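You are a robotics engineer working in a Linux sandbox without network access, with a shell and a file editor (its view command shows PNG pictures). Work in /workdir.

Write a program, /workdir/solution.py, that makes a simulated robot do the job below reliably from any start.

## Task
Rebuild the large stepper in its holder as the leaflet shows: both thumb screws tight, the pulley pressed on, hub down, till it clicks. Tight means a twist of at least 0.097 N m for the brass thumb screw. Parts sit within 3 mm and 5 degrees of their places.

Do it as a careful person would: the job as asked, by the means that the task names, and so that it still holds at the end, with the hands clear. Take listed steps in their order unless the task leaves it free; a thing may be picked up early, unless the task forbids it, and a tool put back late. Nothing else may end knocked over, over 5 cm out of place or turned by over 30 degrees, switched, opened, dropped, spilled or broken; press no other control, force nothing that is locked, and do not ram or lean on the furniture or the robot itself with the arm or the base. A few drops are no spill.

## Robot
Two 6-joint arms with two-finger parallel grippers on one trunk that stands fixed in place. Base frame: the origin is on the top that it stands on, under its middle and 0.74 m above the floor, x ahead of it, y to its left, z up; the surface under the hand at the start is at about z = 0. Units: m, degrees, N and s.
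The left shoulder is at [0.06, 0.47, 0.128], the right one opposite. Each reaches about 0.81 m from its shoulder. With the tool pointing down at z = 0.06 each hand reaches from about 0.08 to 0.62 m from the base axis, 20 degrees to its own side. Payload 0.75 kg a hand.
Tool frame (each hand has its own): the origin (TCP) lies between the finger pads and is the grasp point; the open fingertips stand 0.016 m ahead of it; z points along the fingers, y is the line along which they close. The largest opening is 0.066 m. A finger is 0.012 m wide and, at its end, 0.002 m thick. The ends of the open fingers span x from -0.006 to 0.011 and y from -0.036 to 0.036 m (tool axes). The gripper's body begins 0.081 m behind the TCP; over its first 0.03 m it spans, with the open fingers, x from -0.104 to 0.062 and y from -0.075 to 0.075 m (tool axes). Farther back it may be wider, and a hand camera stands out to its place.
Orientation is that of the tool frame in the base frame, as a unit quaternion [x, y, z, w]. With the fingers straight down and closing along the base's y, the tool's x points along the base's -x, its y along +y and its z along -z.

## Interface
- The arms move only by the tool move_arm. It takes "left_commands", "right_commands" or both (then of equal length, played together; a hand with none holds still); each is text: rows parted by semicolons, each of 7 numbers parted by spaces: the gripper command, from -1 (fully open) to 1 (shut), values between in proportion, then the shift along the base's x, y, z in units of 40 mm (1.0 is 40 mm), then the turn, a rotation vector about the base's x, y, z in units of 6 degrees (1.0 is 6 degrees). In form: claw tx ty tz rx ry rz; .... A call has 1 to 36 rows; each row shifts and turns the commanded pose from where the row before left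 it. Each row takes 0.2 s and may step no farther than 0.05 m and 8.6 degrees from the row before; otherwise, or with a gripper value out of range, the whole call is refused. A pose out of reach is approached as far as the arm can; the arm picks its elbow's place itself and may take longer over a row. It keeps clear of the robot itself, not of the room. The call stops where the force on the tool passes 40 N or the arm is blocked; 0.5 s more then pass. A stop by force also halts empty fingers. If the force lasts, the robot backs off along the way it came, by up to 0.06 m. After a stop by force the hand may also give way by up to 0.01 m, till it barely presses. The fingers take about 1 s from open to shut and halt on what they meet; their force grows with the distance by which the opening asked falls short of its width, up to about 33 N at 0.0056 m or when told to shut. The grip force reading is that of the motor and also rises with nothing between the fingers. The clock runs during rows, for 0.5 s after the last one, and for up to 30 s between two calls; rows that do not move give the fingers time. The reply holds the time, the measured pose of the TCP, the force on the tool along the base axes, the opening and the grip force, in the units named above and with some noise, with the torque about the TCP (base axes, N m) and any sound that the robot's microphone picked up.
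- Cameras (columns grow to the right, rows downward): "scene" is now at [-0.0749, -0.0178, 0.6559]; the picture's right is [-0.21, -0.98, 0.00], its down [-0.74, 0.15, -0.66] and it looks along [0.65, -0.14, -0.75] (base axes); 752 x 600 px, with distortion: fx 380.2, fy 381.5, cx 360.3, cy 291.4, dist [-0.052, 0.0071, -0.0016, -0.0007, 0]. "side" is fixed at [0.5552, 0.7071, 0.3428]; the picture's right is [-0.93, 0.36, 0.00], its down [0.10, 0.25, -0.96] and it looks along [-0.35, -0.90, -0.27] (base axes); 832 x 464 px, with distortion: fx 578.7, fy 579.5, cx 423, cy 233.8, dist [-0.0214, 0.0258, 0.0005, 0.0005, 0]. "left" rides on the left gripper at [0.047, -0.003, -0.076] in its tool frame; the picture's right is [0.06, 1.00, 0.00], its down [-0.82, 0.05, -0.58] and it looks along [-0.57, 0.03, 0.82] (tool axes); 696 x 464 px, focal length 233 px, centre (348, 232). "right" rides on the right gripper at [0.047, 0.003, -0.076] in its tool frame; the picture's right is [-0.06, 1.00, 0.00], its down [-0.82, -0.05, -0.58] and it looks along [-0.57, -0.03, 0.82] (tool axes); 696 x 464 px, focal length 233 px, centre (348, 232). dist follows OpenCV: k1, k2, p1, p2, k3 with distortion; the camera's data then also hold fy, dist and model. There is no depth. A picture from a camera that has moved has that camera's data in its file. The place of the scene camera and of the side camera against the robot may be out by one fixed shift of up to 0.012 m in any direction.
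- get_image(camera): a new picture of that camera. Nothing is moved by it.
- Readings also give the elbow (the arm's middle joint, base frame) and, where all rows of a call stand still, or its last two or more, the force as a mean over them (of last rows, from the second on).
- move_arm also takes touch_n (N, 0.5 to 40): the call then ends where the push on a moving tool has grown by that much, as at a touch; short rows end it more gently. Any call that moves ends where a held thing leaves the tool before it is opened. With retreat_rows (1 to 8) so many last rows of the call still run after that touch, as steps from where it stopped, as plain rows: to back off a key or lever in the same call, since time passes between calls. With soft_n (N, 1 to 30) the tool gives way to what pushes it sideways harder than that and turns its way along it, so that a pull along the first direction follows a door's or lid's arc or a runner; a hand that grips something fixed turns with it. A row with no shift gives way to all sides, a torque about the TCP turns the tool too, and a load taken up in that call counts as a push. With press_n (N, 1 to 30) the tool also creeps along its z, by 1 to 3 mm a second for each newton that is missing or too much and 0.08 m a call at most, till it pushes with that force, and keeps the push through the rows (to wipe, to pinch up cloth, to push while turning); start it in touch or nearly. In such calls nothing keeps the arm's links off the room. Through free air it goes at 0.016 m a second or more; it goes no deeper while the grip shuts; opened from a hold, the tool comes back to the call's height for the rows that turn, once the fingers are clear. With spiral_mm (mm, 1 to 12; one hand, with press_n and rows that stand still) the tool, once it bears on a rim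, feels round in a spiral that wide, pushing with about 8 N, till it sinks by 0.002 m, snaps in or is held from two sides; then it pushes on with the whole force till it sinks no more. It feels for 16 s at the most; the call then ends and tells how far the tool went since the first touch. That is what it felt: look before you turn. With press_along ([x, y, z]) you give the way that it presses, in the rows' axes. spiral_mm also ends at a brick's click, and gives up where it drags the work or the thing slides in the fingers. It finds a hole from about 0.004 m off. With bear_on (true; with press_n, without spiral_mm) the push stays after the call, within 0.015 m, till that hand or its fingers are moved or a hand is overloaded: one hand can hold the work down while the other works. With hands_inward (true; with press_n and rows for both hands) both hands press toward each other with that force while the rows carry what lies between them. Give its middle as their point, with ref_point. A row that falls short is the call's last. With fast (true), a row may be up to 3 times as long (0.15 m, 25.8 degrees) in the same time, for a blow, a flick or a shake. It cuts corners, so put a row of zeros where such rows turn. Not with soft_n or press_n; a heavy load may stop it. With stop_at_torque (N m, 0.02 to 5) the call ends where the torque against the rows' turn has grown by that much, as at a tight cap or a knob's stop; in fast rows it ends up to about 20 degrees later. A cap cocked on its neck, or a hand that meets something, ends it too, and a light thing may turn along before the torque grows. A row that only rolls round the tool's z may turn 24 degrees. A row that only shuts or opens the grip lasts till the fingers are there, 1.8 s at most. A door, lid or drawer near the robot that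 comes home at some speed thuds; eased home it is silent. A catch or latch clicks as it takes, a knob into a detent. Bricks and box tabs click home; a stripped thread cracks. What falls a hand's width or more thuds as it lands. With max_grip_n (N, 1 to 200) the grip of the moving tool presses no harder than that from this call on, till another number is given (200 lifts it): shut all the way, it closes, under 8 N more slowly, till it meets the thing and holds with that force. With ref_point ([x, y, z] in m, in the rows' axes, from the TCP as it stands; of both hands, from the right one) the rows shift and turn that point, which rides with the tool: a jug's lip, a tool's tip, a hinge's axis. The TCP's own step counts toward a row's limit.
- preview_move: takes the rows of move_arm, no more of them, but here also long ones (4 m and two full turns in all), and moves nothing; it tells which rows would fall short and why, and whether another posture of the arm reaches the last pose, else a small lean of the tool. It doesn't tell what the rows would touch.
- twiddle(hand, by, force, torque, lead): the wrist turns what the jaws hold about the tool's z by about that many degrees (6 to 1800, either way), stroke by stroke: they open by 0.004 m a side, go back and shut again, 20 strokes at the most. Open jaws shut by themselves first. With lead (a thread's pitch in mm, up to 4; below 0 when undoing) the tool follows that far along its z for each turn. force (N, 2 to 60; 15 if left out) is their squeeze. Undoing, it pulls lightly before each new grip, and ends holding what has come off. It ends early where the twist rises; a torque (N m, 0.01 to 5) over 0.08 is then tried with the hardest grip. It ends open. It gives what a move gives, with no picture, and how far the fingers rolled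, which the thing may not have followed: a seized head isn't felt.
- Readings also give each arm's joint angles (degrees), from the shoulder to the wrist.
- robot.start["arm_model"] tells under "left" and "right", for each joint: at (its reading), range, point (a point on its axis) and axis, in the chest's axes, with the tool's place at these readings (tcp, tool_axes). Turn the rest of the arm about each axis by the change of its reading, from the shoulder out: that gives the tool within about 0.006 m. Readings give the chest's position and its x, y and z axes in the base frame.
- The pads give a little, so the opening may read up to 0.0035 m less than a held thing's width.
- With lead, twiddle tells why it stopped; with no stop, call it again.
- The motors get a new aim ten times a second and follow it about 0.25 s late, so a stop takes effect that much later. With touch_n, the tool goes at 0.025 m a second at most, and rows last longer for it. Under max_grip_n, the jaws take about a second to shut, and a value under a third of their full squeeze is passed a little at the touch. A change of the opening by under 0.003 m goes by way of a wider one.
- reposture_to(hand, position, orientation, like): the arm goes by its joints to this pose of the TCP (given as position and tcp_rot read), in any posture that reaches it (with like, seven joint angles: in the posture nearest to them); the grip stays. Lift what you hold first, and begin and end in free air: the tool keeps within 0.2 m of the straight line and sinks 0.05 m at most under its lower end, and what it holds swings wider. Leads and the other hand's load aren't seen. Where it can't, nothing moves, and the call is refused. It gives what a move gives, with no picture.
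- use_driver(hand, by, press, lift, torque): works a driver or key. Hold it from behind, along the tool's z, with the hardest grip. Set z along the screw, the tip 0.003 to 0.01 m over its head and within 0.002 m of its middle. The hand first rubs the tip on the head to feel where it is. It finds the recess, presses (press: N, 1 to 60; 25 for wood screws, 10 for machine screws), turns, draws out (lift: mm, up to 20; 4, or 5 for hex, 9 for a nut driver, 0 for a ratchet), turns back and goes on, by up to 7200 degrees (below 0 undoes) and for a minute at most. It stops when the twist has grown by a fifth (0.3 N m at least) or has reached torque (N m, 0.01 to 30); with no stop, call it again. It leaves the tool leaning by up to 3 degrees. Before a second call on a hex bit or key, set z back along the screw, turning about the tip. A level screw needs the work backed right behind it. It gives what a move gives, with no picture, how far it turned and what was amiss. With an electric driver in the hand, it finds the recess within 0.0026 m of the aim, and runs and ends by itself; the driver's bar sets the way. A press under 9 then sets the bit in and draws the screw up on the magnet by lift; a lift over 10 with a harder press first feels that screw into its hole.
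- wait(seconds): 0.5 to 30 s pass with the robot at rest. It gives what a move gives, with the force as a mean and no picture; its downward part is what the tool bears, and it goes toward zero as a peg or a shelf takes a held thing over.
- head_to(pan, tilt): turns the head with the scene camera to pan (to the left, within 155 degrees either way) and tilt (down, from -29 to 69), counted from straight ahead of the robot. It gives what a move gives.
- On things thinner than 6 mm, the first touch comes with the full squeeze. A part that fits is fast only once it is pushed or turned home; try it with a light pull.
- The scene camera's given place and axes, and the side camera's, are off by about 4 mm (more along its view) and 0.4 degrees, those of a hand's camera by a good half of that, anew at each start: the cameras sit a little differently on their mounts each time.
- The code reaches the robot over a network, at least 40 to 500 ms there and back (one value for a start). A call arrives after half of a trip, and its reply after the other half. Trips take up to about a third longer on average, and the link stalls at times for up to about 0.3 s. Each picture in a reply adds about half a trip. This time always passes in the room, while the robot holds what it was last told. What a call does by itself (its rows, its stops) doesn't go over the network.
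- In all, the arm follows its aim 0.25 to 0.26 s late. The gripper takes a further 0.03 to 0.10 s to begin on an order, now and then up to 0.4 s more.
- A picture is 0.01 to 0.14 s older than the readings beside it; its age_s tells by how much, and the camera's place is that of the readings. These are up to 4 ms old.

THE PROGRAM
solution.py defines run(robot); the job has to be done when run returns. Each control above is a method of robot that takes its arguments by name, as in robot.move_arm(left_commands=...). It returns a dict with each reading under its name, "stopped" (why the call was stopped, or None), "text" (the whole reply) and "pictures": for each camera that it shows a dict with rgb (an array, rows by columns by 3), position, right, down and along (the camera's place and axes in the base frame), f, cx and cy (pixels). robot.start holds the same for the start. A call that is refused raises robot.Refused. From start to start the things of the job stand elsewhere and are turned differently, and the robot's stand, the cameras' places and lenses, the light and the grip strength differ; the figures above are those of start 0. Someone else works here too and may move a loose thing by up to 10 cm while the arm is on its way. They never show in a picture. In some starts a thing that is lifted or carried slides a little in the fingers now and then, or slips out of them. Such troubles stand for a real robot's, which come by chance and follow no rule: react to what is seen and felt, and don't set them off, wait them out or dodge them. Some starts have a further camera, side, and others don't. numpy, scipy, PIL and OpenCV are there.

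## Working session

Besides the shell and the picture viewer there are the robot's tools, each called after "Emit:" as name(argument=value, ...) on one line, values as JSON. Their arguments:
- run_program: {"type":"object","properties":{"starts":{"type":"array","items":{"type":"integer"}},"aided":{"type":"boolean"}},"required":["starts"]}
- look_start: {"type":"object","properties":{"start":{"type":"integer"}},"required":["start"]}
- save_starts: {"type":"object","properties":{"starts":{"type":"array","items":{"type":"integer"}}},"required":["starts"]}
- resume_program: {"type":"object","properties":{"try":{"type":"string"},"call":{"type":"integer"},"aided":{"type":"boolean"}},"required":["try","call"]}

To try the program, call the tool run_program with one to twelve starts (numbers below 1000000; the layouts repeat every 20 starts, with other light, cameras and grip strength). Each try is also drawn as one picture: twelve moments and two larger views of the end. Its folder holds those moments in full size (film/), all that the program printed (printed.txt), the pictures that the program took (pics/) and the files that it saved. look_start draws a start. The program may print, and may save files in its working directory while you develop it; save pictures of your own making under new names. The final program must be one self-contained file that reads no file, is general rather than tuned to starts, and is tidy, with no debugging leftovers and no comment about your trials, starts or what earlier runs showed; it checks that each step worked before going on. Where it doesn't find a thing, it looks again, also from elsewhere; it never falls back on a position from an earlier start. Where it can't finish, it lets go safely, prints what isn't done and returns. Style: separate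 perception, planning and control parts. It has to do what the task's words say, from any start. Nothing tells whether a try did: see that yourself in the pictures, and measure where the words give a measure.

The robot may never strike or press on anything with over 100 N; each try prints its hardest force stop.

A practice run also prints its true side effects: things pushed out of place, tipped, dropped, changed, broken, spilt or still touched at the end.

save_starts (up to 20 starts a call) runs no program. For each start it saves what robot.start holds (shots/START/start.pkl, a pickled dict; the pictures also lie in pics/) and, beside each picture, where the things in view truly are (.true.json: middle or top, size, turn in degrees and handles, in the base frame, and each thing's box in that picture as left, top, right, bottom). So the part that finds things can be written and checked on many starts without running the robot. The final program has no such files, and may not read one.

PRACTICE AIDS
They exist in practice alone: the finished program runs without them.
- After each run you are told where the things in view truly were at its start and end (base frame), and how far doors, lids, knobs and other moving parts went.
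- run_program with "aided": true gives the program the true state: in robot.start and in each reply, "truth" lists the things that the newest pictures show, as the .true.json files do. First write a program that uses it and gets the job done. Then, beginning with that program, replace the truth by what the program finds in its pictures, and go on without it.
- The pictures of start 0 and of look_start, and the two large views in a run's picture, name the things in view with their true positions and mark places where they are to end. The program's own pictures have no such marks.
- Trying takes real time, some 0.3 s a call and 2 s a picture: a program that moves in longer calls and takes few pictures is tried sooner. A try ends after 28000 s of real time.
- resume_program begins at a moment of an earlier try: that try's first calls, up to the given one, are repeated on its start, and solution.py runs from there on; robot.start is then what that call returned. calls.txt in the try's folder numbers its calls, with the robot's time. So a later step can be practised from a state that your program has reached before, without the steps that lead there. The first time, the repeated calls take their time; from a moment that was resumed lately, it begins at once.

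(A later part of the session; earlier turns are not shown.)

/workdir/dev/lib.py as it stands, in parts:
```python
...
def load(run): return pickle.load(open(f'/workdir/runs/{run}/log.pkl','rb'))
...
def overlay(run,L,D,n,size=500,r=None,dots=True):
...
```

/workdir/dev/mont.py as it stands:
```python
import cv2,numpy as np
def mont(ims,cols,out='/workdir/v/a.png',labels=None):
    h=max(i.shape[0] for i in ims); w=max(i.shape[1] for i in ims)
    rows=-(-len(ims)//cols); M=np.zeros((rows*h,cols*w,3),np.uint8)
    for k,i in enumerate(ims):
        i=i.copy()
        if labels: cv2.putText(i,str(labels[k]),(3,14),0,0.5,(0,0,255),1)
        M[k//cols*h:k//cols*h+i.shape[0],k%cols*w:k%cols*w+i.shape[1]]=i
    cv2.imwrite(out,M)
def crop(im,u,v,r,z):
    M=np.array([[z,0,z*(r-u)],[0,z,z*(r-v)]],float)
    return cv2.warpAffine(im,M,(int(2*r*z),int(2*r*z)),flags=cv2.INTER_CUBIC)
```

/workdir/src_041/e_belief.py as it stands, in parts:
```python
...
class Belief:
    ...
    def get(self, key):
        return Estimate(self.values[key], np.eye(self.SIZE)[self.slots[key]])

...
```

```bash
cd /workdir && cp final_041.py solution.py; cd dev; python past.py '042_*'; python past.py '030_*' | head -40; grep -n "TROUBLE\|== \|FIRM\|SETTLE\|PICK\|IDENT\|SURVEY" ../runs/042_start844/trace.txt | sed -n '38,130p' | cut -c1-210
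```

```text
042_start840 grip 23.5
     0(F0.15) 1(F0.14) 326 637 965 1290 1614 1926 2166 2189(F0.15) 2195(F0.12)
     326 644 958 1285 1608 1917 2203 2251(F0.15) 2256(F0.14) 2255(F0.15) 2256(F0.12)
042_start844 grip 22.7
     0(F0.02) 0(F0.04) 0(F0.13) 0(F0.14) 318 633 951 1264 1583 1895 2158 2190(F0.15) 2195(F0.11) 2198(F0.14)
     84(F0.02) 405 720 1049 1019 1341 1648 1727 1810(F0.04) 1821 1838(F0.13) 1843(F0.14) 1843(F0.15) 1843(F0.11) 1843(F0.14)
042_start848 grip 23.6
     1(F0.08) 1(F0.16) 1(F0.11) 2(F0.11) 320 639 953 1272 1581 1900 2173 2204(F0.14) 2209(F0.13)
     324 652 981 1297 1614 1584 1819 1826(F0.08) 1838(F0.16) 1842(F0.11) 1845(F0.11) 1845(F0.14) 1845(F0.13)
042_start849 grip 33.8
     0(F0.17) 0(F0.18) 320 625 945 1257 1582 1898 2164 2209(F0.20)
     319 634 953 1264 1585 1894 2168 2201(F0.17) 2207(F0.18) 2208(F0.20)
030_start612 grip 31.7
     
     
030_start613 grip 33.8
     
     
030_start614 grip 25.7
     
     
030_start615 grip 25.7
     
     
030_start616 grip 33.8
     
     
030_start617 grip 29.6
     
     
030_start618 grip 29.6
     
     
030_start619 grip 28.9
     
     
030_start620 grip 33.8
     
     
030_start627 grip 33.7
     
     
030_start630 grip 33.7
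     
     
030_start631 grip 22.6
     
     
278:[118  206] == let_go ['front end cap']
287:[122  212] SETTLE front end cap [-0.1 -0.3  0.1  0.   0.8 -0.2]
288:[122  212] == install ['thumb screw']
291:[123  217] == check_motor []
313:[129  230] == inspect ['thumb screw']
317:[131  235] IDENT thumb screw True True [ 388. -191.   85.] tilt 0 yaw 0 
318:[131  235] PICK thumb screw right at [ 388. -191.   12.] tilt 0 slant 30/30 cost 1.03 [ 49.   4. 117. -29.  34.  41.]
337:[144  253] == set_in ['thumb screw']
399:[158  276] SETTLE thumb screw [ 2.3 -0.8 20.4 -2.1 -3.7  0. ]
400:[158  276] == let_go ['thumb screw']
409:[162  281] TROUBLE the thumb screw isn't where it should be
410:[162  281] == recover []
415:[165  289] SURVEY pulley [241. -18.  14.] tilt 0 yaw 0 score 0.89 guises 0
416:[165  289] SURVEY thumb screw [ 453. -205.   77.] tilt 0 yaw 0 score 0.75 guises 1
418:[165  289] == review ['holder']
423:[167  294] == check_motor []
448:[173  308] == doubt ['thumb screw']
449:[173  308] TROUBLE the thumb screw has left its place
450:[173  308] == recover []
455:[176  316] SURVEY pulley [242. -18.  14.] tilt 0 yaw 0 score 0.90 guises 0
456:[176  316] SURVEY thumb screw [ 453. -206.   77.] tilt 0 yaw 0 score 0.73 guises 1
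458:[176  316] == review ['holder']
463:[178  321] == check_motor []
471:[180  325] == install ['thumb screw']
474:[181  330] == inspect ['thumb screw']
478:[183  334] IDENT thumb screw True True [ 448. -204.   84.] tilt 0 yaw -0 
479:[183  334] PICK thumb screw right at [ 448. -204.   11.] tilt 0 slant 30/30 cost 1.21 [ 48.  18.  97. -38.  57.  80.]
492:[192  348] == set_in ['thumb screw']
580:[218  392] TROUBLE the thumb screw isn't in its hole
581:[218  392] == recover []
587:[222  404] SURVEY pulley [241. -18.  14.] tilt 0 yaw 0 score 0.89 guises 1
589:[222  404] == review ['holder']
594:[224  409] == check_motor []
602:[226  413] == install ['thumb screw']
603:[226  413] == put_down ['thumb screw']
615:[233  428] == let_go ['thumb screw']
621:[237  433] == install ['thumb screw']
624:[238  438] == inspect ['thumb screw']
628:[240  444] IDENT thumb screw True True [306. -99.  17.] tilt 85 yaw -160 
629:[240  444] PICK thumb screw right at [ 378. -100.   10.] tilt 85 slant 35/50 cost 1.96 [ 73.  21. 109. -51.  49. 100.]
642:[249  460] == set_in ['thumb screw']
721:[270  498] TROUBLE the right arm was stopped: stopped in row 6 (right hand): the held thing left the tool; the commanded pose is now the measured one
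722:[270  498] == recover []
724:[271  500] == doubt ['thumb screw']
729:[275  510] SURVEY pulley [241. -18.  14.] tilt 0 yaw 0 score 0.89 guises 0
731:[275  510] == review ['holder']
736:[277  515] == check_motor []
744:[279  520] == install ['thumb screw']
745:[279  520] == inspect ['thumb screw']
749:[281  524] IDENT thumb screw True True [402.  29. 101.] tilt 1 yaw 117 
750:[281  524] SETTLE thumb screw [-0.4 -1.4  6.5  0.1 -0.2 -0. ]
751:[281  524] == install ['thumb screw']
754:[282  529] == inspect ['thumb screw']
758:[284  533] IDENT thumb screw True True [ 444. -208.   71.] tilt 4 yaw 0 
759:[284  533] PICK thumb screw right at [ 444. -208.   -4.] tilt 0 slant 30/30 cost 1.20 [ 30.  11. 111.  24.  34. -56.]
763:[286  538] TROUBLE the thumb screw isn't where it should be
764:[286  538] == recover []
767:[287  541] == doubt ['thumb screw']
770:[289  545] SURVEY pulley [241. -18.  14.] tilt 0 yaw 0 score 0.89 guises 0
771:[289  545] SURVEY thumb screw [472.  91.  12.] tilt 87 yaw 3 score 0.48 guises 3
773:[289  545] == review ['holder']
778:[291  550] == check_motor []
787:[293  554] == install ['thumb screw']
788:[293  554] == inspect ['thumb screw']
792:[295  559] IDENT thumb screw True True [477.  91.  12.] tilt 92 yaw 50 
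793:[295  559] == shift ['thumb screw']
794:[295  559] PICK thumb screw left at [432.  33.  15.] tilt 92 slant 7/85 cost 3.61 [-39.  50.  50.  -9.  83.  83.]
807:[304  586] == put_down ['thumb screw']
816:[309  601] == let_go ['thumb screw']
822:[313  606] == install ['thumb screw']
823:[313  606] == inspect ['thumb screw']
827:[315  613] IDENT thumb screw True True [366. 251.  17.] tilt 86 yaw 56 
828:[315  613] PICK thumb screw left at [328. 190.  11.] tilt 86 slant 46/40 cost 1.74 [-12.  25. 109. -48.  74. 128.]
841:[324  630] == set_in ['thumb screw']
908:[338  655] SETTLE thumb screw [ 0.3  0.6  5.5  0.3 -0.4  0. ]
909:[338  655] == let_go ['thumb screw']
920:[342  660] SETTLE thumb screw [-0.1  0.1  5.6 -0.1 -0.1 -0. ]
921:[342  660] == tighten ['thumb screw']
959:[372  704] FIRM [0.01, -0.01, -0.02, -0.01, -0.0, 0.02, 0.01, 0.02, 0.01, -0.0, 0.0, 0.01, 0.01, -0.0] free 0.000 height 5.1 tilt 4
960:[372  704] TROUBLE the thumb screw doesn't get tight
961:[372  704] == recover []
966:[375  711] SURVEY pulley [241. -18.  14.] tilt 0 yaw 0 score 0.89 guises 1
968:[375  711] == review ['holder']
973:[377  716] == check_motor []
983:[379  720] == tighten ['thumb screw']
1131:[494  897] FIRM [-0.03, -0.02, -0.01, 0.01, 0.02, 0.02, 0.02, -0.02, -0.01, -0.01, 0.02, 0.01, 0.03, 0.04] free 0.090 height 1.3 tilt 4
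1132:[494  897] TROUBLE the thumb screw doesn't get tight
1133:[494  897] == recover []
1138:[497  904] SURVEY pulley [241. -18.  14.] tilt 0 yaw 0 score 0.90 guises 0
1140:[497  904] == review ['holder']
1145:[499  909] == check_motor []
1155:[501  913] == tighten ['thumb screw']
1170:[510  932] TROUBLE the left arm was stopped: stopped in row 9 (left hand): the held thing left the tool; the commanded pose is now the measured one
```

```bash
cd /workdir && sed -n '337,409p' runs/042_start844/trace.txt | grep -v "miss \|stator\|rear end\|holder\|rotor" | cut -c1-170; cd dev; python - <<'E'
from lib import *
run='042_start844'; L,D=load(run)
ns=[n for n in range(144,163) if L[n]['call']=='get_image']
for n in ns: print(n,[(t['centre'],t.get('tilt')) for t in L[n]['truth'] if 'screw' in t['name'] and t['centre'][1]>-.1],[t['centre'] for t in L[n]['truth'] if 'front' in t['name']])
mont([overlay(run,L,D,n,size=400,r=150) for n in ns[:8]],4,labels=ns)
E
```

```text
[144  253] == set_in ['thumb screw']
[145  258]  move r pos [400.2  22.4 190.4] lag [ 0.38 -1.88 -0.52  0.11 -0.32 -0.13] F [ 8.4 11.3  1.7] open 13.8
[146  258]    r thumb screw   sup 0.77 vis  66 sur 0.8 ok  d[ 0.3  0.2 -0.2  0.1 -0.2 -0. ] seat[ 0.8 -0.7 77.8  0.  -0.1  0. ]
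[146  258]    r front end cap sup 0.92 vis 145 sur 0.5 ok  d[ 0.5  0.   0.   0.  -0.2 -0.1] seat[ 0.4 -0.  -0.  -0.  -0.2 -0. ]
[147  260]  move r pos [401.   22.7 179.2] lag [ 0.14 -1.1  -0.65 -0.04 -0.16  0.04] F [4.6 7.1 1.5] open 13.8
[148  260]    r thumb screw   sup 0.77 vis  67 sur 0.2 ok  d[-0.   0.  -0.1 -0.   0.  -0. ] seat[ 0.1  0.5 66.3 -0.1  0.   0. ]
[148  260]    r front end cap sup 0.88 vis 133 sur 1.3 ok  d[-0.3  0.2 -0.3 -0.  -0.2 -0.2] seat[-0.4  0.2 -0.3 -0.1 -0.2 -0.1]
[149  263]  move r pos [400.9  23.5 170.5] lag [ 0.11 -0.36 -0.59 -0.05  0.02 -0.12] F [0.4 1.1 3.3] open 13.8
[150  263]    r thumb screw   sup 0.79 vis  59 sur 0.6 ok  d[ 0.   0.2 -0.1  0.1  0.  -0. ] seat[-1.6  0.4 57.8 -0.1  0.6 -0. ]
[150  263]    r front end cap sup 0.85 vis 145 sur 0.4 ok  d[ 0.1 -0.   0.1  0.  -0.1  0.2] seat[-0.  -0.1  0.1 -0.  -0.1  0.2]
[150  263] LOWER thumb screw to [-0.1 -0.  56. ] got [-1.6  0.4 57.6 -0.1  0.6  0. ]
[151  266]  move r pos [400.8  23.5 166.9] lag [ 0.11 -1.16  0.16 -0.05 -0.88 -0.29] F [2.3 2.9 0.7] open 13.8
[152  266]    r thumb screw   sup 0.78 vis  60 sur 0.5 ok  d[ 0.2  0.2 -0.1  0.1 -0.  -0. ] seat[-1.3  0.3 54.4 -0.2  0.4  0. ]
[152  266]    r front end cap sup 0.86 vis 145 sur 0.8 ok  d[-0.2  0.3 -0.   0.  -0.  -0.1] seat[-0.4  0.2 -0.  -0.  -0.1  0.2]
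[152  266] LOWER thumb screw to [ 0.2 -0.1 51.1] got [-1.1  0.2 54.3 -0.2  0.4 -0. ]
[153  269]  move r pos [402.   24.1 153.5] lag [ 0.11 -0.57  0.05  0.   -0.41  0.04] F [1.2 2.  3.7] open 13.8
[154  269]    r thumb screw   sup 0.73 vis  54 sur 0.4 ok  d[-0.1  0.1 -0.1  0.   0.  -0. ] seat[-1.8  1.6 40.7  0.2  0.5 -0. ]
[154  269]    r front end cap sup 0.85 vis 139 sur 1.5 ok  d[-0.1  0.2 -0.1  0.1 -0.   1.6] seat[-0.2  0.2 -0.1  0.  -0.1  1.9]
[154  269] LOWER thumb screw to [ 0.8 -0.8 38.1] got [-1.2  1.1 40.8  0.3  0.5  0. ]
[155  272]  move r pos [402.2  25.2 134.9] lag [-0.27 -0.34 -0.45  0.43  0.06 -0.41] F [0.1 1.9 3.3] open 13.8
[156  272]    r thumb screw   sup 0.76 vis  44 sur 0.8 ok  d[-0.1  0.  -0.2 -0.1  0.3 -0. ] seat[-2.1  1.4 22.2  0.3  0.1 -0. ]
[156  272]    r front end cap sup 0.82 vis 140 sur 0.7 ok  d[ 0.   0.   0.3  0.   0.1 -0.2] seat[-0.1  0.1  0.2  0.   0.1  1.8]
[156  272] LOWER thumb screw to [-0.2  0.  20. ] got [-2.3  1.5 21.8  0.4  0.1 -0. ]
[157  276]  move r pos [406.   28.3 131.5] lag [ 0.22  0.59  0.37  0.17  0.24 -0.19] F [-0.2 -1.4 13.9] open 13.6
[158  276]    r thumb screw   sup 0.86 vis  43 sur 2.9 ok  d[-6.6 -1.   0.8 -0.9  5.4 -0.1] seat[-1.9  2.4 20.1 -1.5 -2.5 -0. ]
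[158  276]    r front end cap sup 0.74 vis 142 sur 4.3 ok  d[-0.9  1.8  0.9 -0.3  0.2  1.5] seat[-1.1  1.8  0.8 -0.3  0.2  3.5]
[158  276] LOWER thumb screw to [ 1.3 -0.3  1. ] got [-0.3  1.3 19.4 -1.4 -2.9  0. ]
[158  276] SETTLE thumb screw [ 2.3 -0.8 20.4 -2.1 -3.7  0. ]
[158  276] == let_go ['thumb screw']
[159  278]  move r pos [404.2  28.4 130. ] lag [ 0.06 -1.13 -0.95  0.07 -0.31  0.01] F [-2.8 -3.6 -0.8] open 13.6
[161  281]  move r pos [404.2  29.2 158. ] lag [ 0.08 -1.64 -1.8  -0.4   0.56  0.54] F [ 1.4  1.9 -3.2] open 23.7
[162  281]    r thumb screw   sup 0.42 vis  41 sur 3.1 BAD d[ 1.4 -1.5 -3.7  0.3  0.  -1.3] seat[ 0.2 -0.9 16.5  0.2 -0.1 -0. ]
[162  281]    r front end cap sup 0.80 vis 140 sur 2.3 ok  d[ 0.9 -0.7 -0.5  0.1  0.1 -1.5] seat[ 0.6 -0.5 -0.6  0.   0.1  1.7]
[162  281] TROUBLE the thumb screw isn't where it should be
144 [] [[0.377, 0.05, 0.076]]
146 [([0.397, 0.027, 0.138], 0)] [[0.377, 0.05, 0.076]]
148 [([0.397, 0.026, 0.127], 0)] [[0.377, 0.05, 0.076]]
150 [([0.398, 0.028, 0.118], 0)] [[0.377, 0.05, 0.076]]
152 [([0.398, 0.028, 0.115], 0)] [[0.377, 0.051, 0.076]]
154 [([0.398, 0.028, 0.101], 1)] [[0.378, 0.05, 0.076]]
156 [([0.398, 0.028, 0.083], 3)] [[0.378, 0.05, 0.076]]
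158 [([0.401, 0.03, 0.081], 6)] [[0.379, 0.051, 0.076]]
162 [([0.397, 0.028, 0.066], 0)] [[0.377, 0.051, 0.076]]
```

View /workdir/v/a.png

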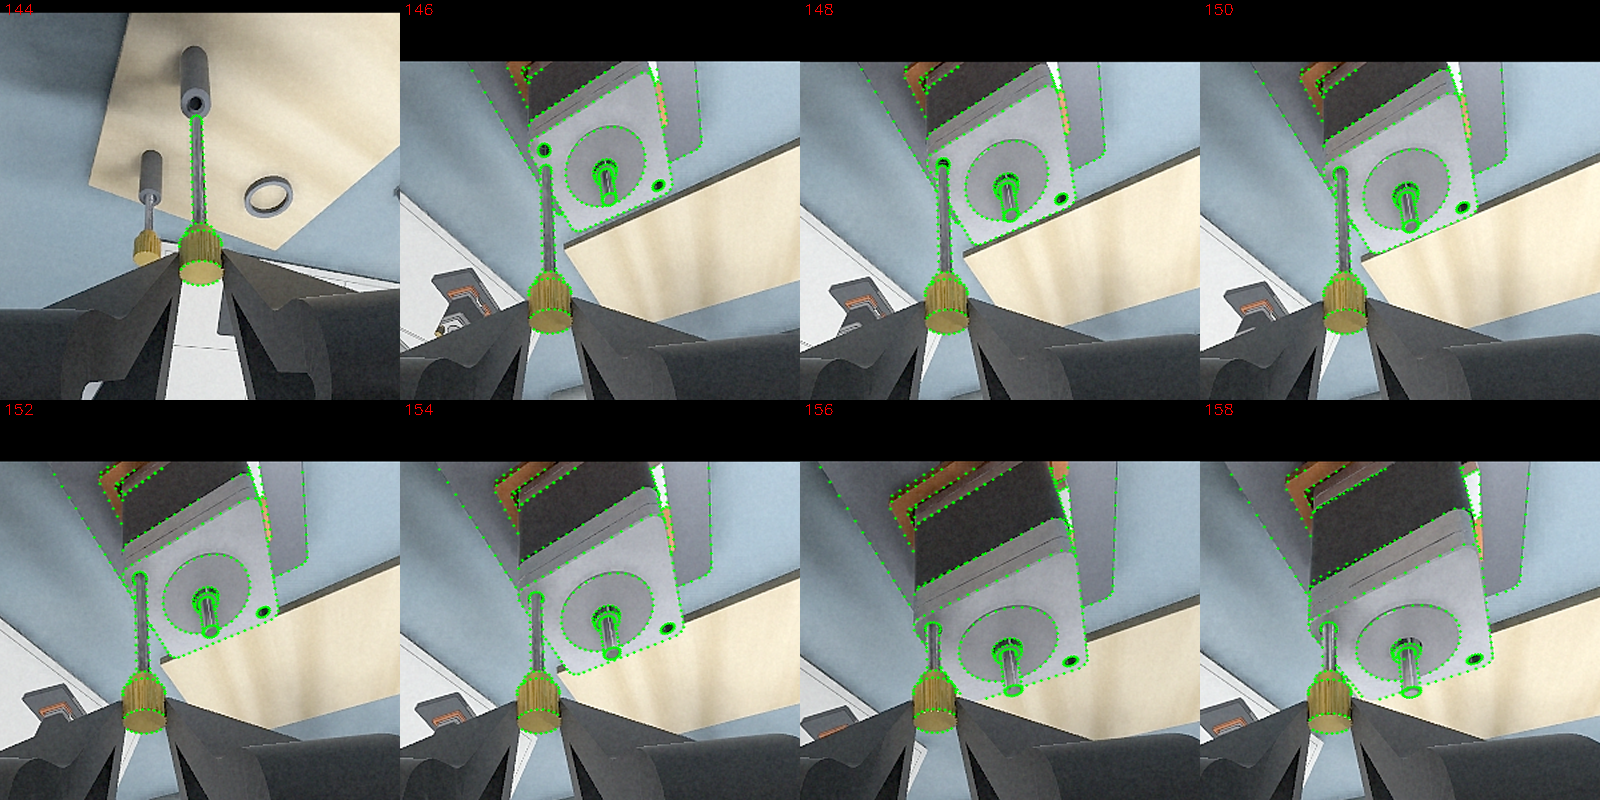

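```bash
cd /workdir; ls; cmp solution.py final_041.py && echo same; wc -l src/*.py
```

```text
build.py
dev
final_031.py
final_038.py
final_041.py
pics
runs
shots
solution.py
src
src_023
src_025
src_030
src_031
src_038
src_041
start0
trace.txt
v
same
   113 src/a_geometry.py
   299 src/b_shapes.py
    48 src/c_kinematics.py
   205 src/d_edges.py
   193 src/e_belief.py
   238 src/f_eyes.py
   271 src/f_survey.py
   302 src/g_planning.py
   178 src/h_control.py
   627 src/j_job.py
  2474 total
```

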